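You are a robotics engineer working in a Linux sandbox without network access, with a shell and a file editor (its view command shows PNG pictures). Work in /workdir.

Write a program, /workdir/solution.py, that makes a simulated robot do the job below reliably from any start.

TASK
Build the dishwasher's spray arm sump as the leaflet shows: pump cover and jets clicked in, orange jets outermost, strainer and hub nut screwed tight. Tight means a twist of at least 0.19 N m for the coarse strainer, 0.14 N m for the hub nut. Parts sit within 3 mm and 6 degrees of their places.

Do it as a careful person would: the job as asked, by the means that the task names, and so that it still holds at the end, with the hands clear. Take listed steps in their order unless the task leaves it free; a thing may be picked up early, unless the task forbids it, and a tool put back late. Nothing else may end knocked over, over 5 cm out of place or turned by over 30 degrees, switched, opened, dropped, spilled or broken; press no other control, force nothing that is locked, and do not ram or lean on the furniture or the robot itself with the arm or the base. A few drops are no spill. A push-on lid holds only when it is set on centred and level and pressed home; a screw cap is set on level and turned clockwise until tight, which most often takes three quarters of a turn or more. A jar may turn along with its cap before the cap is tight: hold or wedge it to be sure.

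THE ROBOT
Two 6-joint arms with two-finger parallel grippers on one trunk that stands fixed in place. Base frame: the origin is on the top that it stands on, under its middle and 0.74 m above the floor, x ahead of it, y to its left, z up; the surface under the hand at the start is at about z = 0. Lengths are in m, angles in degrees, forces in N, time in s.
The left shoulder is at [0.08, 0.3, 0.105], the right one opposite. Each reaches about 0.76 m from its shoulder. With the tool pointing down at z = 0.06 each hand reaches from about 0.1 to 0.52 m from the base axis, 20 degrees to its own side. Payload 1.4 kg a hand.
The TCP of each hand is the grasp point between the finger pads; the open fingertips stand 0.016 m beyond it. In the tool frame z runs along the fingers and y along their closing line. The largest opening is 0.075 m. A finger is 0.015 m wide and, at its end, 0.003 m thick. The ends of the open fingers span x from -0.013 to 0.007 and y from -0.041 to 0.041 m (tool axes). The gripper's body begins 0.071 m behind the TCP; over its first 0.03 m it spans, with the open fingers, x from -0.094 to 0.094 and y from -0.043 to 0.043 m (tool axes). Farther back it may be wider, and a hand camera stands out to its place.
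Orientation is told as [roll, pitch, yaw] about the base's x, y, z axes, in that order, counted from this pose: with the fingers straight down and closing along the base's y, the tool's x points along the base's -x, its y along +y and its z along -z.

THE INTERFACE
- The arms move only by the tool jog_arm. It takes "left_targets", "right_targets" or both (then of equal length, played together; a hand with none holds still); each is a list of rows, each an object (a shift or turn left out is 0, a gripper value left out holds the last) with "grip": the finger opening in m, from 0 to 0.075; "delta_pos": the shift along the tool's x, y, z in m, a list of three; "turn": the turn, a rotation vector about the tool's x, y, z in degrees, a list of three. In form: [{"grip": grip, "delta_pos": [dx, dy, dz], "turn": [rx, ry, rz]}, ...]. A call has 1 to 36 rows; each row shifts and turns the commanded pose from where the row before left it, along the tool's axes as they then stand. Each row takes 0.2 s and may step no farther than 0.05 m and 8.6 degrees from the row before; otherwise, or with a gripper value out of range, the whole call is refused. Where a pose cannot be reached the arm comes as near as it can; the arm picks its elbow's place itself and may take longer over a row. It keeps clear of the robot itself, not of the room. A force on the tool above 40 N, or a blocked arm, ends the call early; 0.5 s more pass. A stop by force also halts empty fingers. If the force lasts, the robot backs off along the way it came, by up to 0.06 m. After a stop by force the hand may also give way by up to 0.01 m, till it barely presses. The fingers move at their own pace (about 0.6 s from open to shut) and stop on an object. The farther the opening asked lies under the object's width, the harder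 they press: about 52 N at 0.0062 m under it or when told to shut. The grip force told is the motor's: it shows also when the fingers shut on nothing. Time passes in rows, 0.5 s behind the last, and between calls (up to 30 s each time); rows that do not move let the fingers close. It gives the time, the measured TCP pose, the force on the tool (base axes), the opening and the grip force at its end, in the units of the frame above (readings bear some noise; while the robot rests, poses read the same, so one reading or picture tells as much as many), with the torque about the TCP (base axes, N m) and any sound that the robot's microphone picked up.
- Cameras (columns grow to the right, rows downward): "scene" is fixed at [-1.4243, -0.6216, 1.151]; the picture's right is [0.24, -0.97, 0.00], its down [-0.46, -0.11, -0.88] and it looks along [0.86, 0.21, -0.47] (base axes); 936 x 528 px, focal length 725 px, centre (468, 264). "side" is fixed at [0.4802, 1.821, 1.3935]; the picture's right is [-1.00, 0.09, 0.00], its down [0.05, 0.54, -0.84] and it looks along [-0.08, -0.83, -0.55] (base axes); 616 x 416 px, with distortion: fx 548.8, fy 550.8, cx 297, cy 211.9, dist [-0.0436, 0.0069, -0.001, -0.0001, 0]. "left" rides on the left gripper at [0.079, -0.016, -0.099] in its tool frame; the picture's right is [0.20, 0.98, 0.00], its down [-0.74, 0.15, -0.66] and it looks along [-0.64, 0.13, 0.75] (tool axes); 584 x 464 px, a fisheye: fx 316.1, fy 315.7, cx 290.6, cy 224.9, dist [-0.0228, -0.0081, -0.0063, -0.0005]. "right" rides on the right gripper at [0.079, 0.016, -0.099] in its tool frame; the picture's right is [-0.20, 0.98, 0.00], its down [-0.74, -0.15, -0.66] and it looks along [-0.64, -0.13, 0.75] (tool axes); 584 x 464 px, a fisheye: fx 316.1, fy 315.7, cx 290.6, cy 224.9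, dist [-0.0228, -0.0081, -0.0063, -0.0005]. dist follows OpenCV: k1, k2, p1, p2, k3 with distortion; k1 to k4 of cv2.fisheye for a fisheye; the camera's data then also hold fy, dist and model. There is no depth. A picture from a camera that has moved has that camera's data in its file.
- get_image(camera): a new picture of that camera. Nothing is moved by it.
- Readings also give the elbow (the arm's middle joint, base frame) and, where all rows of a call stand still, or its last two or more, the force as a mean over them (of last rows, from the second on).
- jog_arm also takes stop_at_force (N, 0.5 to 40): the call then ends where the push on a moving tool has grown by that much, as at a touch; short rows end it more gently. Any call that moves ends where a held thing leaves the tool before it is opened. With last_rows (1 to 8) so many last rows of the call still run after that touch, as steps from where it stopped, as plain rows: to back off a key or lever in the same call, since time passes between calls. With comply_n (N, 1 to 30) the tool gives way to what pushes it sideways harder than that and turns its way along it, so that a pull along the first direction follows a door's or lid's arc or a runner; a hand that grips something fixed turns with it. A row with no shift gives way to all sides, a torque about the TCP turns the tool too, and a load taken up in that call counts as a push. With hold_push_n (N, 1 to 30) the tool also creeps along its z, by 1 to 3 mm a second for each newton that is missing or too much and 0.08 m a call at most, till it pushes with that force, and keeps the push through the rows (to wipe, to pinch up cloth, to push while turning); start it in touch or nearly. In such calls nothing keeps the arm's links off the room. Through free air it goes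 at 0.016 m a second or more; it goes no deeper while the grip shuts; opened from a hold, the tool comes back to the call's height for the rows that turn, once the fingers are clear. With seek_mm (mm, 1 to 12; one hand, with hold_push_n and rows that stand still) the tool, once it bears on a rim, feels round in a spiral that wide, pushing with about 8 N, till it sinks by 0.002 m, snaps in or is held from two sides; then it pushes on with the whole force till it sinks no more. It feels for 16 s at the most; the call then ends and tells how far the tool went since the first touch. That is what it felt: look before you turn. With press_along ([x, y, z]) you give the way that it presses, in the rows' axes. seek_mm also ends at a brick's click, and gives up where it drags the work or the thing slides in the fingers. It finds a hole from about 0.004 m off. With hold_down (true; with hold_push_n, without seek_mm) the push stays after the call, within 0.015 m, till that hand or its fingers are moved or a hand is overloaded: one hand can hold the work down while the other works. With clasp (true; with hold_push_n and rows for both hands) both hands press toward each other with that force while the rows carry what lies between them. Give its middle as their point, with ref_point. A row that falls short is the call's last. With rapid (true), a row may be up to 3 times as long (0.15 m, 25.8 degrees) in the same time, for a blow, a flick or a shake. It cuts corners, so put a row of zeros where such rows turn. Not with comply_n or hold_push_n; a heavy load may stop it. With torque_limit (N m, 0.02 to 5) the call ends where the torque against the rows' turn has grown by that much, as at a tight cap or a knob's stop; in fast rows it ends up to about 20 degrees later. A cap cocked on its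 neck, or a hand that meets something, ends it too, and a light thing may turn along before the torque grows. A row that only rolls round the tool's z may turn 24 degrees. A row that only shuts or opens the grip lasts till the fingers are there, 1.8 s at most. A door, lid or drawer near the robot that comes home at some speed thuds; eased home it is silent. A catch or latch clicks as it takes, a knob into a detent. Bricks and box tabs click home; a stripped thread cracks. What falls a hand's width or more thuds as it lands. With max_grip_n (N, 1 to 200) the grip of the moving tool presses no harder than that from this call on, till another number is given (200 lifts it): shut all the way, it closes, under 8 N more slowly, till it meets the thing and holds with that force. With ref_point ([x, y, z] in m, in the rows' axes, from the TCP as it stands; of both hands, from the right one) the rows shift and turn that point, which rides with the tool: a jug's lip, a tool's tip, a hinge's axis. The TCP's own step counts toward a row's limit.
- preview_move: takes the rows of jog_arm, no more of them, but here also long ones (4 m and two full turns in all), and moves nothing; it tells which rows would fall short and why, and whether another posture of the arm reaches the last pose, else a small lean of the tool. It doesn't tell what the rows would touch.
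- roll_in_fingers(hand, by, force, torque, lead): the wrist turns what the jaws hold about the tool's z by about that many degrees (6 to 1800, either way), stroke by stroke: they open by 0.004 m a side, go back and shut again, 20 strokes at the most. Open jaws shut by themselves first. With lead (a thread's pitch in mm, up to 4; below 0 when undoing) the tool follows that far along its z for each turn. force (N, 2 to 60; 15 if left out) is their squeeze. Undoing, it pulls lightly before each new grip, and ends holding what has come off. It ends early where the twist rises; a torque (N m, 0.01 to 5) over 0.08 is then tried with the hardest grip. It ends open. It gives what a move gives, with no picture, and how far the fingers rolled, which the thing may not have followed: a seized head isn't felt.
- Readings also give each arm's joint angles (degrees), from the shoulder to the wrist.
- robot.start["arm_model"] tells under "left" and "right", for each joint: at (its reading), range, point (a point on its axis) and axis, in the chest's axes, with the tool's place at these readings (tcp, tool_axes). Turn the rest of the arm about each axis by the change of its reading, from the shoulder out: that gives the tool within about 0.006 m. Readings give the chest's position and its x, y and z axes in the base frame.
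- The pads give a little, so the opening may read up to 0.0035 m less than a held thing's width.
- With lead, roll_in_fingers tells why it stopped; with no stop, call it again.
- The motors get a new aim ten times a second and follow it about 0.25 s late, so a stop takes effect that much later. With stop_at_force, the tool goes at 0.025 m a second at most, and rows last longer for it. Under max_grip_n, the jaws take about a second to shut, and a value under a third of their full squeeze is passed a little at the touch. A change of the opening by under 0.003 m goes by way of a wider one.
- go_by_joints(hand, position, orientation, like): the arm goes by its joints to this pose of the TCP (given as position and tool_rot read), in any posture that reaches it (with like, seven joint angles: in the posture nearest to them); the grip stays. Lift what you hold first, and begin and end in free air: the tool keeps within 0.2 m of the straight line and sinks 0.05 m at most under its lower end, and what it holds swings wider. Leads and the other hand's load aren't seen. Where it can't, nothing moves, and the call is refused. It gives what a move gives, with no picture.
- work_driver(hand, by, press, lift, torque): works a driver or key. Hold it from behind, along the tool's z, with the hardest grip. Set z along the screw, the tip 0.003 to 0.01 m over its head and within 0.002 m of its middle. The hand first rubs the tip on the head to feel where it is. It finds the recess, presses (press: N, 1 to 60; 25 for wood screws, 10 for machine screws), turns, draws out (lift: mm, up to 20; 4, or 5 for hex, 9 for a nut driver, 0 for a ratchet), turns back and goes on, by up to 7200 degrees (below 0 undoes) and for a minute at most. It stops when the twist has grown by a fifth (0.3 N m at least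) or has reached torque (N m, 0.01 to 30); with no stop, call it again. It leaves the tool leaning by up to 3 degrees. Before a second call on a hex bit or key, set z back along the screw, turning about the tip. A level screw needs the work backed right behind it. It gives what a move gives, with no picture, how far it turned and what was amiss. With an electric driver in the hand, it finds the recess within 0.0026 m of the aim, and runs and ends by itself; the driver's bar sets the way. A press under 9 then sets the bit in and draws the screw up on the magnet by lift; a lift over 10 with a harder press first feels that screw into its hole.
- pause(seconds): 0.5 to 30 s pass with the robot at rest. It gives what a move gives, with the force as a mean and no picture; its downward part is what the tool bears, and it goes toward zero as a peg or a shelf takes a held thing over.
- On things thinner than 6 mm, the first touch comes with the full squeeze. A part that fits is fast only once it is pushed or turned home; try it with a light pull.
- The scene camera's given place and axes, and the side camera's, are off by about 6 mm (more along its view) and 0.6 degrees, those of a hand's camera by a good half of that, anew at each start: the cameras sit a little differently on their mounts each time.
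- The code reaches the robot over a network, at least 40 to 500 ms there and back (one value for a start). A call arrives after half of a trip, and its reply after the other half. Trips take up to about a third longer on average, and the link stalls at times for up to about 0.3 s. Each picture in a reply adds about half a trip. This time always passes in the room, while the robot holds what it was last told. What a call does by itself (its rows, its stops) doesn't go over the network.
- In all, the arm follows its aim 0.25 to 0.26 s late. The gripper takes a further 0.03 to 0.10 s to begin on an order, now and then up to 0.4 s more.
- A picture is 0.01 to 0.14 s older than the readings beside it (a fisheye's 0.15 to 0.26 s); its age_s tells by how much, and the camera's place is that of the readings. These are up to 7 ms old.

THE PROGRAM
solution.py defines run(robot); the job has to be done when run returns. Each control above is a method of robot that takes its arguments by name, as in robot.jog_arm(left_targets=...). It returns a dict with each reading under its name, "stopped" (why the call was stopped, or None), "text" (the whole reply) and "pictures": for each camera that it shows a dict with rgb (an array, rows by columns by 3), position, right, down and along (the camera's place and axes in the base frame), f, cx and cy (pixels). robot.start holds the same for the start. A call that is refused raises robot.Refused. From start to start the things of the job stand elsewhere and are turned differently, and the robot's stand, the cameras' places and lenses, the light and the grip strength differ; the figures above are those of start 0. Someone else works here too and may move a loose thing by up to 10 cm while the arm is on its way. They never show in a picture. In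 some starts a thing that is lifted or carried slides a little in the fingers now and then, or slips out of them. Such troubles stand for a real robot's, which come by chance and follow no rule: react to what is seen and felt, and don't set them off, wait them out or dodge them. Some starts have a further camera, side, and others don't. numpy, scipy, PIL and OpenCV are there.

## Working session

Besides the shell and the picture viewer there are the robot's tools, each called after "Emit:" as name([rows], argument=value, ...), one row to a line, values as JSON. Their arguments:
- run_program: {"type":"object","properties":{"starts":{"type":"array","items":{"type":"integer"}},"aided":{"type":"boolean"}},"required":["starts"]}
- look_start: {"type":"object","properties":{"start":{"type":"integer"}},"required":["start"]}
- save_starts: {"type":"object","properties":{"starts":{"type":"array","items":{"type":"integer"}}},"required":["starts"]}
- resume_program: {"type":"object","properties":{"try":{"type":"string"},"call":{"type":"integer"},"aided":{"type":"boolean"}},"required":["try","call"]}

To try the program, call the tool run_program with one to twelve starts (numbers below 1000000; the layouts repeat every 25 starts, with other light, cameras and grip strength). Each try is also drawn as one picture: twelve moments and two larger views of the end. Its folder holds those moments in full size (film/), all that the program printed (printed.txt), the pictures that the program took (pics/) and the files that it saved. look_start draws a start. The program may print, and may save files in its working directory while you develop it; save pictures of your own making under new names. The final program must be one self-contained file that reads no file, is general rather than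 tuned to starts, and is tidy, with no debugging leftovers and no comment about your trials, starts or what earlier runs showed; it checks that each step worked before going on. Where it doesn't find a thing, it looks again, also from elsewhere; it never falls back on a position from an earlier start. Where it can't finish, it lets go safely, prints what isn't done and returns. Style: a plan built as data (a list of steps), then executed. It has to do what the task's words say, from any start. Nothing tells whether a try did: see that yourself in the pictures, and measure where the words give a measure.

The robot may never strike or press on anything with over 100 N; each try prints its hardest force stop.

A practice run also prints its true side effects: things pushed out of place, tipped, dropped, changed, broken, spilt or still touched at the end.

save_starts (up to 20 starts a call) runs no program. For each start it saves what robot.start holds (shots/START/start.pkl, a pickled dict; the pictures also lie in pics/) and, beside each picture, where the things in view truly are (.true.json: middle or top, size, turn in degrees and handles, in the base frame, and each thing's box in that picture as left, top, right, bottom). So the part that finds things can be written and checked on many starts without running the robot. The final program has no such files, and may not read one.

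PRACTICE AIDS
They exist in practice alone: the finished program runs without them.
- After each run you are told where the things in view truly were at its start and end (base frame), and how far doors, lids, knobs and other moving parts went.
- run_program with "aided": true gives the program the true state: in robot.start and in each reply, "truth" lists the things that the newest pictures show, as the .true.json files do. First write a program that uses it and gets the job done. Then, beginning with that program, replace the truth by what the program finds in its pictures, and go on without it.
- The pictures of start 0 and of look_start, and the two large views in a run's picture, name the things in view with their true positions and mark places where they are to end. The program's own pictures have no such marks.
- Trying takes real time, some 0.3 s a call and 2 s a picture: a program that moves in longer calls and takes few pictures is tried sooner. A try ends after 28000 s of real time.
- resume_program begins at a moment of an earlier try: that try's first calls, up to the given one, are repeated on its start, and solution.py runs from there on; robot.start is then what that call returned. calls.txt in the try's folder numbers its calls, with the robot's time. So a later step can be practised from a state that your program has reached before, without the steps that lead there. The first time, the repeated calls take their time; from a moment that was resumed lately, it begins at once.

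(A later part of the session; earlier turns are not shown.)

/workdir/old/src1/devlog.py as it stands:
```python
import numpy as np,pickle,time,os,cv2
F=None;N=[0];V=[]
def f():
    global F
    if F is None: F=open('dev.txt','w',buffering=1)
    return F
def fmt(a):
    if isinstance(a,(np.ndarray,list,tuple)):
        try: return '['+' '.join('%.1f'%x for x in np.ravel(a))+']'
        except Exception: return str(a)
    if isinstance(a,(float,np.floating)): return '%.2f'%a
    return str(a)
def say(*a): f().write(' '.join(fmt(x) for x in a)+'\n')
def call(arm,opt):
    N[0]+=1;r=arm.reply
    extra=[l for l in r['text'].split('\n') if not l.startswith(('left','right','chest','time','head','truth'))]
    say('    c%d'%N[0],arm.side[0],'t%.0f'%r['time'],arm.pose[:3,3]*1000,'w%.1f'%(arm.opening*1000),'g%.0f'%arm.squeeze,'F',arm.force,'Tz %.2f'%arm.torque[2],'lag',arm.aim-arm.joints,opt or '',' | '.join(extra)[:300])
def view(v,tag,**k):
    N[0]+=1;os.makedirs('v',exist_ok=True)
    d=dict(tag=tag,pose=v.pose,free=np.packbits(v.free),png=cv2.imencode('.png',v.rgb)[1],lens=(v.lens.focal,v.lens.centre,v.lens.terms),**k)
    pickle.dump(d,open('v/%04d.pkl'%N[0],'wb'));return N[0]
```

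```bash
cd /workdir; ls -la . src dev; wc -l src/*.py; cat solution.py
```

```text
.:
total 48
drwxr-xr-x  9 agent agent 4096 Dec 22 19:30 .
drwxr-xr-x 22 root  root  4096 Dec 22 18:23 ..
drwxr-xr-x  3 agent agent 4096 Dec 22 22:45 dev
drwxr-xr-x  4 agent agent 4096 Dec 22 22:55 old
drwxr-xr-x  2 agent agent 4096 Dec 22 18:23 pics
drwxr-xr-x 40 agent agent 4096 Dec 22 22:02 runs
drwxr-xr-x 26 agent agent 4096 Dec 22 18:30 shots
-rw-r--r--  1 agent agent   64 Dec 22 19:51 solution.py
drwxr-xr-x  3 agent agent 4096 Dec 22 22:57 src
drwxr-xr-x  3 agent agent 4096 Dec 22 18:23 start0

dev:
total 136
drwxr-xr-x 3 agent agent 4096 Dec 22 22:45 .
drwxr-xr-x 9 agent agent 4096 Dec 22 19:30 ..
drwxr-xr-x 2 agent agent 4096 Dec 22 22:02 __pycache__
-rw-r--r-- 1 agent agent 1528 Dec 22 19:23 arm1.py
-rw-r--r-- 1 agent agent 1616 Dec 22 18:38 ba0.pkl
-rw-r--r-- 1 agent agent 4020 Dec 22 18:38 ba0.py
-rw-r--r-- 1 agent agent 2215 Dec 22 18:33 base.py
-rw-r--r-- 1 agent agent 1642 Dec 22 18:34 cam.py
-rw-r--r-- 1 agent agent  843 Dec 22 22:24 ds.py
-rw-r--r-- 1 agent agent  957 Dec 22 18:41 expl.py
-rw-r--r-- 1 agent agent 1344 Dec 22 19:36 fake.py
-rw-r--r-- 1 agent agent 1534 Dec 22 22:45 findtest.py
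-rw-r--r-- 1 agent agent 1143 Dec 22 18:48 fing0.py
-rw-r--r-- 1 agent agent 2021 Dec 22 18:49 fing1.py
-rw-r--r-- 1 agent agent 4639 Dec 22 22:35 fit.py
-rw-r--r-- 1 agent agent  859 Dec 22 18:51 kin1.py
-rw-r--r-- 1 agent agent 1871 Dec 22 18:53 kin2.py
-rw-r--r-- 1 agent agent  654 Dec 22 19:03 kin3.py
-rw-r--r-- 1 agent agent  491 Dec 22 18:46 ld.py
-rwxr-xr-x 1 agent agent  412 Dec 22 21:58 lg
-rw-r--r-- 1 agent agent  381 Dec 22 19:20 loc5.py
-rw-r--r-- 1 agent agent  723 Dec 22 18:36 mont.py
-rw-r--r-- 1 agent agent 2842 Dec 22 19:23 parts1.py
-rwxr-xr-x 1 agent agent   95 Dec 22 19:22 py
-rw-r--r-- 1 agent agent 1327 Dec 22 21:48 refit.py
-rw-r--r-- 1 agent agent  956 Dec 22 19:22 scr1.py
-rw-r--r-- 1 agent agent 3236 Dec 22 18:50 sump1.py
-rw-r--r-- 1 agent agent  912 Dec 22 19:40 sv.py
-rw-r--r-- 1 agent agent 3422 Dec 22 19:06 t1.py
-rw-r--r-- 1 agent agent 1306 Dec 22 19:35 t2.py
-rw-r--r-- 1 agent agent  581 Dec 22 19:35 t3.py
-rw-r--r-- 1 agent agent 3023 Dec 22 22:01 t4.py
-rw-r--r-- 1 agent agent 1359 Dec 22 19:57 vw.py

src:
total 144
drwxr-xr-x 3 agent agent  4096 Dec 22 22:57 .
drwxr-xr-x 9 agent agent  4096 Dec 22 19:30 ..
drwxr-xr-x 2 agent agent  4096 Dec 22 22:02 __pycache__
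-rw-r--r-- 1 agent agent  3149 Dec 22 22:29 a_geometry.py
-rw-r--r-- 1 agent agent  8350 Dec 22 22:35 b_shapes.py
-rw-r--r-- 1 agent agent  2862 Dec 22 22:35 c_gripper.py
-rw-r--r-- 1 agent agent 10984 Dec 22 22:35 d_matching.py
-rw-r--r-- 1 agent agent  2109 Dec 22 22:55 devlog.py
-rw-r--r-- 1 agent agent  3710 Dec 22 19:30 e_chain.py
-rw-r--r-- 1 agent agent 13580 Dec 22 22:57 f_arm.py
-rw-r--r-- 1 agent agent  5231 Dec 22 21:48 g_parts.py
-rw-r--r-- 1 agent agent  1824 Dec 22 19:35 h_room.py
-rw-r--r-- 1 agent agent  6282 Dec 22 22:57 i_kinds.py
-rw-r--r-- 1 agent agent  5186 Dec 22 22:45 j_finding.py
-rw-r--r-- 1 agent agent  9548 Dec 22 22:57 k_bench.py
-rw-r--r-- 1 agent agent  8812 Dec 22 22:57 l_hand.py
-rw-r--r-- 1 agent agent  6086 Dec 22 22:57 m_choosing.py
-rw-r--r-- 1 agent agent 13716 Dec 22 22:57 n_job.py
   102 src/a_geometry.py
   167 src/b_shapes.py
    60 src/c_gripper.py
   224 src/d_matching.py
    33 src/devlog.py
    71 src/e_chain.py
   275 src/f_arm.py
   121 src/g_parts.py
    39 src/h_room.py
   147 src/i_kinds.py
    99 src/j_finding.py
   175 src/k_bench.py
   186 src/l_hand.py
   104 src/m_choosing.py
   315 src/n_job.py
  2118 total
import sys;sys.path.insert(0,'/workdir/dev')
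from t4 import run
```

```bash
cd /workdir; cat src/a_geometry.py src/b_shapes.py src/c_gripper.py
```

```text
"""Builds the dishwasher's spray arm sump as the leaflet shows.

The hand cameras do all the measuring. Each picture is matched with edge models of the sump, its
board and the parts; that tells where the hand truly is, how a part sits in the fingers and how far
it is from its seat. Poses are 4 x 4 matrices, lengths are in m, the models' own sizes in mm.
"""
from collections import namedtuple
from dataclasses import dataclass, field
from functools import lru_cache
from itertools import combinations, islice, product

import cv2
import numpy as np
from scipy.spatial.transform import Rotation

MM = 0.001
X, Y, Z = np.eye(3)


# ---------------------------------------------------------------- geometry

def unit(v):
    v = np.asarray(v, float)
    return v / (np.linalg.norm(v, axis=-1, keepdims=True) + 1e-12)


def spin(rotvec):
    """Rotation matrix of a rotation vector in degrees."""
    return cv2.Rodrigues(np.radians(np.asarray(rotvec, float)))[0]


def spin_of(matrix):
    """Rotation vector in degrees of a rotation matrix."""
    return Rotation.from_matrix(matrix[:3, :3]).as_rotvec(degrees=True)


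def about(axis, degrees):
    """Rotation matrices about the x, y or z axis, told as 0, 1 or 2."""
    angle, first, second = np.radians(degrees), (axis + 1) % 3, (axis + 2) % 3
    matrix = np.zeros(np.shape(angle) + (3, 3))
    matrix[..., axis, axis] = 1
    matrix[..., first, first] = matrix[..., second, second] = np.cos(angle)
    matrix[..., second, first], matrix[..., first, second] = np.sin(angle), -np.sin(angle)
    return matrix


def frame(position=(0, 0, 0), rotation=np.eye(3)):
    batch = np.broadcast_shapes(np.shape(position)[:-1], np.shape(rotation)[:-2])
    pose = np.zeros(batch + (4, 4))
    pose[..., :3, :3], pose[..., :3, 3], pose[..., 3, 3] = rotation, position, 1
    return pose


def inverse(pose):
    return frame(-pose[:3, :3].T @ pose[:3, 3], pose[:3, :3].T)


def carry(pose, points):
    if pose.ndim == 3:
        return np.asarray(points, float) @ pose[:, :3, :3].transpose(0, 2, 1) + pose[:, None, :3, 3]
    return np.asarray(points, float) @ pose[:3, :3].T + pose[:3, 3]


def shifted(pose, by):
    return frame(by) @ pose


def turn_about(pivot, rotvec):
    rotation = spin(rotvec)
    return frame(pivot - rotation @ pivot, rotation)


def angle_between(a, b):
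    return np.degrees(np.arccos(np.clip(unit(a) @ unit(b), -1, 1)))


def swing(a, b):
    """The shortest rotation vector that takes direction a to direction b."""
    return unit(np.cross(a, b)) * angle_between(a, b)


def heading(degrees):
    return about(2, degrees)[..., 0]


def bearing(v):
    return np.degrees(np.arctan2(v[..., 1], v[..., 0]))


def wrap(degrees, period=360):
    return (degrees + period / 2) % period - period / 2


def between(a, b, share):
    """The pose that lies this share of the way from a to b."""
    rotation = spin(share * spin_of(b @ inverse(a))) @ a[:3, :3]
    return frame(a[:3, 3] + share * (b[:3, 3] - a[:3, 3]), rotation)


def gap(a, b):
    """Distance and angle between two poses."""
    return np.linalg.norm(a[:3, 3] - b[:3, 3]), np.linalg.norm(spin_of(b @ inverse(a)))
from a_geometry import *  # DEV


# ---------------------------------------------------------------- edge models

# A paint tells how a surface stands out from what lies behind it, as weights on the logarithms
# of brightness, red over green and green over blue.
LIGHT, DARK = (1, 0, 0), (-1, 0, 0)
WHITE, BLACK, GREY = (0.8, -0.5, -0.5), (-0.8, -0.4, -0.4), (-0.15, -0.8, -0.8)
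RED, GREEN, BLUE = (0, 1, -0.2), (0, -0.8, 0.1), (0, -0.5, -0.5)
YELLOW, ORANGE = (0.1, -0.3, 0.8), (0.1, 0.7, 0.7)
EITHER = (0, 0, 0)

# The least and the most by which each paint's three logarithms differ from those of the wood.
HUES = {WHITE: ((0.2, -0.5, -0.6), (9, -0.12, -0.15)), GREY: ((-0.8, -0.5, -0.6), (0.45, -0.15, -0.2)),
        BLACK: ((-9, -0.5, -0.6), (0, -0.08, -0.12)), RED: ((-9, 0.45, -9), (9, 9, 0.05)),
        GREEN: ((-9, -9, -0.2), (9, -0.5, 9)), BLUE: ((-9, -9, -9), (9, -0.35, -0.55)),
        YELLOW: ((-9, -0.4, 0.2), (9, 0.06, 9)), ORANGE: ((-0.6, 0.13, 0.02), (9, 0.5, 9))}

Edges = namedtuple("Edges", "point tangent outward paint")


def join(groups):
    return Edges(*(np.concatenate(column) for column in zip(*groups)))


class Shape:
    """A rigid thing as a camera sees it: sharp edges, round outlines, and solids that hide them."""

    def __init__(self):
        self.sharp = np.zeros((0, 6, 3))
        self.cones, self.tubes, self.boxes = [], [], []

    def add_edge(self, point, tangent, face, other_face, paint, crease):
        """Edge points between two faces. Where both faces show, the crease's paint counts."""
        crease = (np.nan,) * 3 if crease is None else crease
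        columns = np.broadcast_arrays(point * MM, tangent, face, other_face, paint, crease)
        self.sharp = np.concatenate([self.sharp, np.stack(columns, axis=1)])

    def circle(self, radius, z, paint, at=(0, 0), faces=((0, 1), (1, 0)), crease=LIGHT):
        """A round edge; its two faces are given by their normals as (radial, upward)."""
        count = int(np.clip(2.6 * radius, 16, 64))
        ring = heading(np.arange(count) * 360 / count)
        normals = [unit(ring * radial + Z * upward) for radial, upward in faces]
        self.add_edge(ring * radius + [*at, z], np.cross(Z, ring), *normals, paint, crease)
        return self

    def lathe(self, profile, paint, at=(0, 0), bore=0, crease=None):
        """A turned body, by the (radius, z) corners of its outside from the bottom up."""
        corners = np.array([(0, profile[0][1]), *profile, (0, profile[-1][1])], float)
        normals = unit(np.diff(corners, axis=0)[:, ::-1] * [1, -1])
        for (radius, z), below, above in zip(profile, normals, normals[1:]):
            if below[0] * above[1] - below[1] * above[0] > 0.01:
                self.circle(radius, z, paint, at, (above, below), crease)
        for (r0, z0), (r1, z1) in zip(profile, profile[1:]):
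            if z1 > z0:
                self.cones.append((np.array([*at, r0, z0, r1, z1]) * MM, paint))
                self.tube(min(r0, r1), z0, z1, at, bore)
        return self

    def hole(self, radius, z, at=(0, 0), paint=LIGHT, crease=LIGHT, up=1):
        return self.circle(radius, z, paint, at, ((0, up), (-1, 0)), crease)

    def line(self, start, end, face, other_face, paint, crease=None, step=6):
        start, end = np.array(start, float), np.array(end, float)
        count = max(2, int(np.linalg.norm(end - start) / step))
        points = start + np.outer((np.arange(count) + 0.5) / count, end - start)
        self.add_edge(points, unit(end - start), unit(face), unit(other_face), paint, crease)
        return self

    def prism(self, outline, z0, z1, paint, crease=LIGHT, step=6, foot=True):
        """The top and bottom edges of an upright body with an anticlockwise outline."""
        for a, b in zip(outline, [*outline[1:], outline[0]]):
            side = (b[1] - a[1], a[0] - b[0], 0)
            self.line((*a, z1), (*b, z1), Z, side, paint, crease, step)
            if foot:
                self.line((*a, z0), (*b, z0), side, -Z, paint, None, step)
        return self

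    def solid(self, low, high):
        self.boxes.append(np.array([low, high]) * MM)
        return self

    def edges(self, eye):
        """The edges that face an eye in the shape's own frame, hidden or not."""
        point, tangent, face, other, paint, crease = self.sharp.transpose(1, 0, 2)
        sight = unit(eye - point)
        shows, other_shows = (face * sight).sum(1) > 0, (other * sight).sum(1) > 0
        outline = shows != other_shows
        keep = outline | (shows & other_shows & ~np.isnan(crease[:, 0]))
        outward = np.where(outline[:, None], face + other, other - face)
        paint = np.where(outline[:, None], paint, crease)
        groups = [Edges(point[keep], tangent[keep], outward[keep], paint[keep])]
        for (x, y, r0, z0, r1, z1), cone_paint in self.cones:
            offset, slope = eye - [x, y, z0], (r1 - r0) / (z1 - z0)
            cosine = (r0 + slope * offset[2]) / (np.hypot(*offset[:2]) + 1e-9)
            if abs(cosine) >= 1:
                continue
            count = max(1, int((z1 - z0) / 0.0025))
            height = (np.arange(count)[:, None] + 0.5) / count * (z1 - z0)
            for side in (-1, 1):
                out = heading(bearing(offset) + side * np.degrees(np.arccos(cosine)))
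                along = Z + slope * out
                points = [x, y, z0] + r0 * out + height * along
                groups.append(Edges(*np.broadcast_arrays(points, unit(along), out, cone_paint)))
        return join(groups)

    def hides(self, points, eye, margin=-0.0004):
        """Which points have one of the solids, grown by the margin, between them and the eye."""
        sight = eye - points
        sight = np.where(np.abs(sight) < 1e-9, 1e-9, sight)
        hidden = np.zeros(len(points), bool)
        for low, high in self.boxes:
            t0, t1 = (low - margin - points) / sight, (high + margin - points) / sight
            enter, leave = np.minimum(t0, t1).max(1), np.maximum(t0, t1).min(1)
            hidden |= np.maximum(enter, 0) < np.minimum(leave, 1)
        for x, y, bore, radius, z0, z1 in self.tubes:
            ends = (np.array([[z0 - margin], [z1 + margin]]) - points[:, 2]) / sight[:, 2]
            enter, leave = np.maximum(ends.min(0), 0), np.minimum(ends.max(0), 1)
            start, run = points[:, :2] - [x, y], sight[:, :2]
            nearest = np.clip(-(start * run).sum(1) / (run * run).sum(1), enter, leave)
            least, first, last = (np.hypot(*(start + run * t[:, None]).T)
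                                  for t in (nearest, enter, leave))
            hidden |= ((enter < leave) & (least < radius + margin)
                       & (np.maximum(first, last) > bore - margin))
        return hidden

    def tube(self, radius, z0, z1, at=(0, 0), bore=0):
        self.tubes.append(np.array([*at, bore, radius, z0, z1]) * MM)
        return self

    def pieces(self):
        """The corners of each solid."""
        ring = heading(np.arange(16) * 22.5)
        return ([np.array(list(product(*box.T))) for box in self.boxes]
                + [np.vstack([ring * radius + [x, y, z] for z in heights])
                   for x, y, _, radius, *heights in self.tubes])


def rectangle(half_x, half_y, at=(0, 0)):
    return [(at[0] + sx * half_x, at[1] + sy * half_y)
            for sx, sy in ((-1, -1), (1, -1), (1, 1), (-1, 1))]


class Group:
    """Shapes, each at its pose, that are matched as one. Some only hide the others."""

    def __init__(self, members, screens=()):
        self.members, self.all = list(members), [*members, *screens]

    def pieces(self):
        return [carry(pose, piece) for shape, pose in self.members for piece in shape.pieces()]

    def edges(self, eye):
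        groups = []
        for shape, pose in self.members:
            point, tangent, outward, paint = shape.edges(carry(inverse(pose), eye))
            turn = pose[:3, :3].T
            groups.append(Edges(carry(pose, point), tangent @ turn, outward @ turn, paint))
        return join(groups)

    def hides(self, points, eye, margin=-0.0004):
        hidden = np.zeros(len(points), bool)
        for shape, pose in self.all:
            into, left = inverse(pose), ~hidden
            hidden[left] = shape.hides(carry(into, points[left]), carry(into, eye), margin)
        return hidden
from b_shapes import *  # DEV


# ---------------------------------------------------------------- the gripper, in the tool frame

OPEN, TIP = 0.075, 0.016
FINGER_BACK = [(5.35, 2.8, 16), (5.9, 7.3, -11.4), (6.1, 24.8, -53.5)]
FINGER_FRONT = [(5.35, 0, 16), (5.4, 3.25, -58)]
FINGER_FAR = [(-5.35, 0, 16), (-17.5, 0.1, 3), (-51.9, 2.3, -36)]
FINGER_PIECES = [
    [(5.4, 0, 16), (5.4, 2.8, 16), (-5.4, 0, 16), (-5.4, 2.8, 16), (5.9, 7.3, -11.4),
     (5.4, 1, -11.4), (-17.5, 0, 3), (-30, 1, -11.4), (-30, 7, -11.4)],
    [(5.9, 7.3, -11.4), (5.4, 1, -11.4), (-30, 1, -11.4), (-30, 7, -11.4), (6.1, 25, -53),
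     (6, 25.5, -76), (5.4, 3, -76), (-74, 3.5, -60), (-74, 25, -62)],
]
PALM = [(x, y, z) for x in (-90, 9) for y in (-48, 48) for z in (-68, -104)]


def finger_points(points, side, opening):
    return (np.array(points, float) + Y * opening / MM / 2) * [1, side, 1]


def finger_shape(opening):
    shape = Shape()
    for side in (-1, 1):
        back, front, far = (finger_points(points, side, opening)
                            for points in (FINGER_BACK, FINGER_FRONT, FINGER_FAR))
        pad, slope = (0, -side, -0.06), (-1, 0, 0.7)
        for start, end, face, other, step in (
                (back[0], back[1], X, (0, side, 0.15), 2), (back[1], back[2], X, (0, side, 0.46), 2),
                (front[0], front[1], X, pad, 2), (front[0], back[0], X, Z, 1),
                (front[0], far[0], pad, Z, 1.5), (far[0], far[1], pad, slope, 2),
                (far[1], far[2], pad, slope, 3)):
            shape.line(start, end, face, other, BLACK, None, step)
    return shape


def filled(corners, step):
    """Points, about a step apart, along all lines between the corners of a convex piece."""
    points = np.vstack([np.linspace(a, b, int(np.linalg.norm(b - a) / step) + 2)
                        for a, b in combinations(np.array(corners, float), 2)])
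    return points[np.unique(np.rint(points / step), axis=0, return_index=True)[1]]


@lru_cache(None)
def gripper_pieces(opening_mm):
    """Points on the convex pieces of the gripper that its camera sees."""
    pieces = [(finger_points(piece, side, opening_mm * MM), step)
              for side in (-1, 1) for piece, step in zip(FINGER_PIECES, (4, 14))] + [(PALM, 20)]
    return [np.vstack([corners, filled(corners, step)]) * MM for corners, step in pieces]


@lru_cache(None)
def hand_points(side, opening_mm):
    """Points all over a hand, with its wrist, its camera and the camera's bar."""
    camera = np.array([87, 17 if side == "right" else -17, -109])
    box = camera + 17 * unit(list(product((-1, 0, 1), repeat=3)))
    bar = np.linspace((-44, 0, -102), camera + 7 * Z, 14)
    wrist = [heading(angle) * 32 + (-44, 0, z) for angle in range(0, 360, 45) for z in (-125, -160, -195)]
    return np.vstack([*gripper_pieces(opening_mm), np.vstack([box, bar, wrist]) * MM])
```

```bash
cd /workdir; cat src/d_matching.py src/e_chain.py src/h_room.py src/devlog.py
```

```text
from b_shapes import *  # DEV


# ---------------------------------------------------------------- pictures

class Lens:
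    """The fisheye of a hand camera."""

    def __init__(self, picture):
        self.focal = np.array([picture["f"], picture.get("fy", picture["f"])])
        self.centre = np.array([picture["cx"], picture["cy"]])
        self.terms = np.append(np.array(picture.get("dist", [0] * 4))[3::-1], 1)

    def project(self, points):
        off_axis = np.hypot(points[..., 0], points[..., 1]) + 1e-12
        angle = np.arctan2(off_axis, points[..., 2])
        bent = np.minimum(angle, 1.3)
        radius = angle * np.polyval(self.terms, bent * bent)
        return self.centre + self.focal * points[..., :2] * (radius / off_axis)[..., None]

    def rays(self, pixels):
        flat = (np.asarray(pixels, float) - self.centre) / self.focal
        radius = angle = np.hypot(flat[..., 0], flat[..., 1]) + 1e-12
        for _ in range(8):
            angle = radius / np.polyval(self.terms, angle * angle)
        sideways = flat * (np.sin(angle) / radius)[..., None]
        return np.concatenate([sideways, np.cos(angle)[..., None]], axis=-1)


def camera_pose(picture):
    axes = np.array([picture["right"], picture["down"], picture["along"]], float).T
    return frame(picture["position"], Rotation.from_matrix(axes).as_matrix())


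def sample(image, pixels):
    return cv2.remap(image, pixels.astype(np.float32), None, cv2.INTER_LINEAR,
                     borderMode=cv2.BORDER_REPLICATE)


class View:
    """A picture, the pose of its camera, and the mask of the pixels that show the room."""

    def __init__(self, picture):
        self.lens, self.pose = Lens(picture), camera_pose(picture)
        self.rgb = np.asarray(picture["rgb"])
        self.colour = cv2.GaussianBlur(self.rgb.astype(np.float32), (0, 0), 0.7)
        red, green, blue = np.log(self.colour + 10).transpose(2, 0, 1)
        self.tone = np.dstack([(red + green + blue) / 3, red - green, green - blue])
        rows, columns = np.indices(red.shape)
        off_centre = np.hypot(columns - self.lens.centre[0], rows - self.lens.centre[1])
        self.free = off_centre < self.lens.focal[0] * 0.96
        self.free[:3] = self.free[-3:] = self.free[:, :3] = self.free[:, -3:] = False

    @property
    def eye(self):
        return self.pose[:3, 3]

    def project(self, points):
        return self.lens.project(carry(inverse(self.pose), points))

    def rays(self, pixels):
        return self.lens.rays(pixels) @ self.pose[:3, :3].T

    def beside(self, pieces):
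        """The mask of the free pixels beside convex pieces, which are given by points."""
        covered = np.zeros(self.free.shape, np.uint8)
        for points in pieces:
            cv2.fillConvexPoly(covered, cv2.convexHull(np.rint(self.project(points)).astype(np.int32)), 1)
        return self.free & (cv2.dilate(covered, np.ones((5, 5), np.uint8)) == 0)

    def shows(self, pixels):
        limits = np.array(self.free.shape[::-1]) - 1
        columns, rows = np.moveaxis(np.clip(np.rint(pixels), 0, limits).astype(int), -1, 0)
        return self.free[rows, columns]

    def stain(self, paint):
        """The mask of the pixels that have this paint."""
        wooden = self.free & (self.tone[..., 1:] > 0.15).all(-1)
        wood = np.median(self.tone[wooden | (wooden.sum() < 500)], axis=0)
        return cv2.inRange(self.tone - wood, *HUES[paint]) > 0

    def visible(self, shape, pose, others=()):
        """The shape's edges that this view shows, in the shape's frame."""
        eye = carry(inverse(pose), self.eye)
        edges = shape.edges(eye)
        points = carry(pose, edges.point)
        keep = self.shows(self.project(points))
        keep[keep] = ~shape.hides(edges.point[keep], eye)
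        for other, other_pose in others:
            into = inverse(other_pose)
            keep[keep] = ~other.hides(carry(into, points[keep]), carry(into, self.eye), 0.0003)
        return Edges(*(column[keep] for column in edges))

    def trace(self, edges, pose):
        """Pixels of the edges and their outward normals in the picture."""
        pixels, ahead, outside = self.project(carry(pose, [
            edges.point, edges.point + 1e-4 * edges.tangent, edges.point + 1e-4 * edges.outward]))
        normals = unit((ahead - pixels)[:, ::-1] * [1, -1])
        return pixels, normals * np.sign(((outside - pixels) * normals).sum(1, keepdims=True))

    def find(self, pixels, normals, paint, reach):
        """For each edge point, how far out along its normal the edge shows, and how clearly."""
        steps = np.arange(-np.ceil(2 * reach) - 5, np.ceil(2 * reach) + 6) / 2
        track = pixels[:, None] + steps[:, None] * normals[:, None]
        aside = normals[:, None, ::-1] * [1, -1]
        tone, colour = (sum(sample(image, track + k * aside) for k in (-1, 0, 1)) / 3
                        for image in (self.tone, self.colour))
        drop = contrast(tone[:, :-4] - tone[:, 4:], paint[:, None])
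        peak = np.zeros(drop.shape, bool)
        peak[:, 1:-1] = (drop[:, 1:-1] >= drop[:, :-2]) & (drop[:, 1:-1] > drop[:, 2:])
        clarity = np.where(peak & (drop > 0.035), drop / (np.abs(drop) + 0.12), 0)
        best = (clarity * np.exp(-(steps[2:-2] / reach) ** 2)).argmax(1)
        index = np.arange(len(best))
        change = colour[:, :-4] - colour[:, 4:]
        slope = (change * unit(change[index, best])[:, None]).sum(2)
        near = np.clip(best[:, None] + np.arange(-2, 3), 1, slope.shape[1] - 2)
        top = near[index, slope[index[:, None], near].argmax(1)]
        before, middle, after = (slope[index, top + k] for k in (-1, 0, 1))
        fraction = np.clip((after - before) / np.maximum(4 * middle - 2 * (before + after), 1e-6),
                           -0.5, 0.5)
        return steps[top + 2] + fraction / 2, clarity[index, best]


def contrast(change, paint):
    """How much a change of tone looks like stepping from the paint off its edge."""
    return np.where(paint.any(-1), (change * paint).sum(-1), 0.8 * np.abs(change).max(-1))


# ---------------------------------------------------------------- matching models with pictures

Match = namedtuple("Match", "pose support count spread")


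def freedom(pivot, shift, turn, axes=np.eye(3)):
    """The ways in which a pose may be off, as twists of one standard deviation each."""
    shifts = np.broadcast_to(shift, 3)[:, None] * axes.T
    turns = np.radians(np.broadcast_to(turn, 3))[:, None] * axes.T
    return np.block([[shifts, np.zeros((3, 3))], [np.cross(pivot, turns), turns]])


def screw(twist):
    """The motion that a twist (shift at the origin, turn in radians) makes."""
    angle = np.linalg.norm(twist[3:]) + 1e-9
    cross = np.cross(np.eye(3), twist[3:] / angle)
    bend = (np.eye(3) + (1 - np.cos(angle)) / angle * cross
            + (1 - np.sin(angle) / angle) * cross @ cross)
    return frame(bend @ twist[:3], spin(np.degrees(twist[3:])))


def twist_of(motion):
    turn = np.radians(spin_of(motion))
    return np.append(motion[:3, 3] - np.cross(turn, motion[:3, 3]) / 2, turn)


def pixel_motion(view, points, ways):
    """How the pixels of these points move with each of the twists."""
    motion = ways[:, None, :3] + np.cross(ways[:, None, 3:], points)
    return (view.project(points + 0.01 * motion) - view.project(points)) / 0.01


def refine(views, shape, pose, ways, others=(), reaches=(6, 4, 3, 2, 1.5, 1.5), start=None):
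    """Draws a shape onto the edges that the views show, within the given ways."""
    amounts = np.zeros(len(ways)) if start is None else start.copy()
    found = total = 0
    for reach in reaches:
        now = screw(amounts @ ways) @ pose
        slopes, offsets, clarities = [np.zeros((0, len(ways)))], [[]], [[]]
        for view in views:
            edges = view.visible(shape, now, others)
            if len(edges.point):
                pixels, normals = view.trace(edges, now)
                offset, clarity = view.find(pixels, normals, edges.paint, reach)
                motion = pixel_motion(view, carry(now, edges.point), ways)
                slopes.append((motion * normals).sum(2).T)
                offsets.append(offset)
                clarities.append(clarity)
        slope, offset, clarity = map(np.concatenate, (slopes, offsets, clarities))
        step, left = np.zeros(len(ways)), offset
        for _ in range(4):
            weight = clarity / (1 + (left / (0.45 * reach)) ** 2) ** 2 / (0.6 * reach) ** 2
            stiffness = slope.T @ (slope * weight[:, None]) + np.eye(len(ways))
            step = np.linalg.solve(stiffness, slope.T @ (weight * offset) - amounts)
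            left = offset - slope @ step
        amounts += step
        found, total = (np.minimum(2 * clarity, 1) * np.exp(-left ** 2 / 2)).sum(), len(left)
    spread = np.linalg.cholesky(np.linalg.inv(stiffness)).T @ ways
    return Match(screw(amounts @ ways) @ pose, found / max(total, 1), found, spread)


def search(view, shape, pose, ways, others=(), keep=4):
    """Like refine, but for a first guess that may be many pixels off."""
    edges = view.visible(shape, pose, others)
    if len(edges.point) < 10:
        return Match(pose, 0, 0, ways)
    edges = Edges(*(column[::len(column) // 300 + 1] for column in edges))
    pixels, normals = view.trace(edges, pose)
    motion = pixel_motion(view, carry(pose, edges.point), ways)
    across = (motion * normals).sum(2)
    sizes, axes = np.linalg.eigh(across @ across.T / len(pixels))
    random = np.random.default_rng(0)
    amounts = np.zeros((1, len(ways)))
    for scatter, blur, count, survivors in ((99, 4, 1500, 30), (4, 2.5, 1200, 30), (2, 1.5, 900, 30)):
        widths = np.minimum(1.2, scatter / np.sqrt(np.maximum(sizes, 1e-9)))
        noise = random.normal(size=(count, len(ways))) * widths @ axes.T
        amounts = np.vstack([amounts, amounts[np.arange(count) % len(amounts)] + noise])
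        moved = pixels + np.tensordot(amounts, motion, 1)
        tone = cv2.GaussianBlur(view.tone, (0, 0), blur)
        change = sample(tone, moved - blur * normals) - sample(tone, moved + blur * normals)
        drop = contrast(change, edges.paint) * view.shows(moved)
        score = (drop / (np.abs(drop) + 0.15)).sum(1) - 0.5 * (amounts ** 2).sum(1)
        amounts = distinct(amounts[np.argsort(-score)[:300]], across, blur / 2, survivors)
    matches = [refine([view], shape, pose, ways, others, (4, 3, 2, 1.5, 1.5), start)
               for start in distinct(amounts, across, 3, keep)]
    return max(matches, key=lambda match: match.count)


def distinct(amounts, across, apart, count):
    """The first few guesses that differ from each other by more than so many pixels."""
    looks, chosen = amounts @ across, []
    while len(amounts) and len(chosen) < count:
        chosen.append(amounts[0])
        far = np.sqrt(((looks - looks[0]) ** 2).mean(1)) > apart
        amounts, looks = amounts[far], looks[far]
    return np.array(chosen)
from d_matching import *  # DEV


# ---------------------------------------------------------------- kinematics

JOINTS = [0, 1, 3, 4, 5, 6]
FINGERS_DOWN = np.diag([-1.0, 1, -1])


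def tool_reading(reply, side):
    turn = Rotation.from_euler("xyz", reply[side + "_tool_rot"], degrees=True)
    return frame(reply[side + "_position"], turn.as_matrix() @ FINGERS_DOWN)


class Chain:
    """An arm's six joints in degrees: facing, shoulder, elbow and the wrist's pitch, side, roll."""

    def __init__(self, model, chest):
        points = np.array(model["point"])[JOINTS] + chest
        axes = unit(np.array(model["axis"])[JOINTS])
        tool_axes = Rotation.from_matrix(np.array(model["tool_axes"]).T).as_matrix()
        tool = frame(np.add(model["tcp"], chest), tool_axes)
        points[4] = points[5] + axes[5] * ((points[4] - points[5]) @ axes[5])
        self.base, self.wrist = points[0] * [1, 1, 0], carry(inverse(tool), points[4])
        self.shoulder = np.array([np.hypot(*(points[1] - points[0])[:2]), points[1, 2]])
        self.links = np.linalg.norm(np.diff(points[1:5], axis=0), axis=1)
        self.home = self.solve(tool)
        sense = np.sign((self.posture(self.home)[2] * axes).sum(1))
        travel = np.array(model["range"])[JOINTS].T - np.array(model["at"])[JOINTS]
        self.low, self.high = np.sort(self.home + sense * travel, axis=0)
        self.low[2] = max(self.low[2], 8)

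    def posture(self, joints):
        """The tool's pose, and a point on each joint's axis with its direction."""
        facing, side, roll = joints[..., 0], joints[..., 4], joints[..., 5]
        slopes = np.cumsum(joints[..., 1:4], axis=-1)
        out, across = heading(facing), heading(facing + 90)
        point = self.base + out * self.shoulder[0] + Z * self.shoulder[1]
        points = [self.base + 0 * out, point]
        for length, slope in zip(self.links, np.radians(np.moveaxis(slopes, -1, 0))[..., None]):
            points.append(points[-1] + length * (out * np.sin(slope) + Z * np.cos(slope)))
        pitched = about(2, facing) @ about(1, slopes[..., 2] - 180)
        rotation = pitched @ about(0, side) @ about(2, roll) @ FINGERS_DOWN
        axes = [Z + 0 * out, across, across, across, pitched[..., 0], -rotation[..., 2]]
        pose = frame(points[-1] - rotation @ self.wrist, rotation)
        return pose, np.stack([*points, points[-1]], axis=-2), np.stack(axes, axis=-2)

    def pose(self, joints):
        return self.posture(joints)[0]

    def solve(self, pose):
        """The joints for a pose, whatever their limits."""
        wrist = pose[..., :3, :3] @ self.wrist + pose[..., :3, 3] - self.base
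        facing = bearing(wrist)
        turn = about(2, -facing) @ pose[..., :3, :3] @ FINGERS_DOWN
        pitch = np.arctan2(turn[..., 0, 2], turn[..., 2, 2])
        side = -np.arcsin(np.clip(turn[..., 1, 2], -1, 1))
        roll = np.arctan2(turn[..., 1, 0], turn[..., 1, 1])
        upper, fore, last = self.links
        out = np.hypot(wrist[..., 0], wrist[..., 1]) + last * np.sin(pitch) - self.shoulder[0]
        up = wrist[..., 2] + last * np.cos(pitch) - self.shoulder[1]
        cosine = (out ** 2 + up ** 2 - upper ** 2 - fore ** 2) / (2 * upper * fore)
        bend = np.arccos(np.clip(cosine, -1, 1))
        slope = np.arctan2(out, up) - np.arctan2(fore * np.sin(bend), upper + fore * np.cos(bend))
        rest = np.degrees([slope, bend, pitch + np.pi - slope - bend, side, roll])
        return np.stack([facing, *rest], axis=-1)

    def slack(self, pose):
        """How many degrees the joints for a pose stay within their limits."""
        joints = self.solve(pose)
        return np.minimum(joints - self.low, self.high - joints).min(-1)
from c_gripper import *  # DEV


# ---------------------------------------------------------------- keeping clear

class Room:
    """A height map of all that stands on the table. What is clear here is clear straight up, too."""

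    CORNER, SIZE = np.array([-0.15, -0.85]), (1400, 900)
    MARGINS = np.array([0, 2, 4, 6, 9, 13, 20])

    def __init__(self, solids):
        top = np.zeros(self.SIZE, np.uint8)
        pieces = [carry(pose, piece) for shape, pose in solids for piece in shape.pieces()]
        for piece in sorted(pieces, key=lambda points: points[:, 2].max()):
            hull = cv2.convexHull(np.rint((piece[:, :2] - self.CORNER) / MM).astype(np.int32))
            cv2.fillConvexPoly(top, hull, int(np.clip(round(piece[:, 2].max() / MM), 0, 255)))
        self.levels = []
        for margin in range(self.MARGINS[-1] + 1):
            if margin in self.MARGINS:
                self.levels.append(top.ravel())
            top = cv2.dilate(top, cv2.getStructuringElement(margin % 2, (3, 3)))

    def cells(self, points):
        cell = np.clip(np.rint((points[..., :2] - self.CORNER) / MM), 0, np.flip(self.SIZE) - 1)
        return (cell[..., 1] * self.SIZE[1] + cell[..., 0]).astype(int)

    def height(self, points):
        return self.levels[0][self.cells(points)] * MM

    def clearance(self, poses, points):
        """For each pose, how many mm its points keep clear sideways, and half of that downward."""
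        points = carry(poses, points)
        cells, heights = self.cells(points), np.minimum(points[..., 2] / MM, 254)
        kept, left = np.full(len(poses), -1), np.arange(len(poses))
        for margin, level in zip(self.MARGINS, self.levels):
            left = left[(heights[left] >= level[cells[left]] + margin / 2).all(1)]
            kept[left] = margin
        return kept
import numpy as np,pickle,time,os,cv2
cv2.setNumThreads(1)
F=None;N=[0];V=[]
def f():
    global F
    if F is None: F=open('dev.txt','w',buffering=1)
    return F
def fmt(a):
    if isinstance(a,(np.ndarray,list,tuple)):
        try: return '['+' '.join('%.1f'%x for x in np.ravel(a))+']'
        except Exception: return str(a)
    if isinstance(a,(float,np.floating)): return '%.2f'%a
    return str(a)
def say(*a): f().write(' '.join(fmt(x) for x in a)+'\n')
def call(arm,opt):
    N[0]+=1;r=arm.reply
    extra=[l for l in r['text'].split('\n') if not l.startswith(('left','right','chest','time','head','truth'))]
    say('    c%d'%N[0],arm.side[0],'t%.0f'%r['time'],arm.pose[:3,3]*1000,'w%.1f'%(arm.opening*1000),'g%.0f'%r[arm.side+'_grip_force'],'F',arm.force,'T[%.2f %.2f %.2f]'%tuple(arm.torque),'lag',arm.aim-arm.joints,{k:v for k,v in opt.items() if k!='press_along'} or '',' | '.join(extra)[:300])
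def view(v,bench,match=None,**k):
    N[0]+=1;os.makedirs('v',exist_ok=True);a=bench.arm
    for t in (a.truth if isinstance(getattr(a,'truth',None),list) else []): ALL[t['name'],tuple(np.round(t['centre'],2)) if 'jet' in t['name'] else 0]=t
    d=dict(pose=v.pose,free=np.packbits(v.free),png=cv2.imencode('.png',v.rgb)[1],lens=(v.lens.focal,v.lens.centre,v.lens.terms),tool=a.pose,opening=a.opening,mount=a.mount,joints=a.joints,truth=getattr(a,'truth',None),
      things=[(t.kind.name,t.pose,t.placed) for t in bench.things],held=bench.things.index(bench.held) if bench.held else None,hold=bench.hold,ways=a.drift.ways(),drift=(a.drift.state,a.drift.covariance,a.drift.play),**k)
    pickle.dump(d,open('v/%04d.pkl'%N[0],'wb'));return N[0]
ALL={}
def truth(arm,thing,old=False):
    T=getattr(arm,'truth',None)
    if old: T=list(ALL.values())
    if not thing or not isinstance(T,list): return ''
    key=thing.kind.name.split()[-1];c=[t for t in T if key in t['name']]
    if not c: return ''
    t=min(c,key=lambda t:np.linalg.norm(t['centre']-thing.middle))
    return 'TRUE %s tilt %s yaw %s err %s'%(fmt(np.array(t['centre'])*1000),t['tilt'],t['yaw'],fmt((thing.middle-t['centre'])*1000))
```

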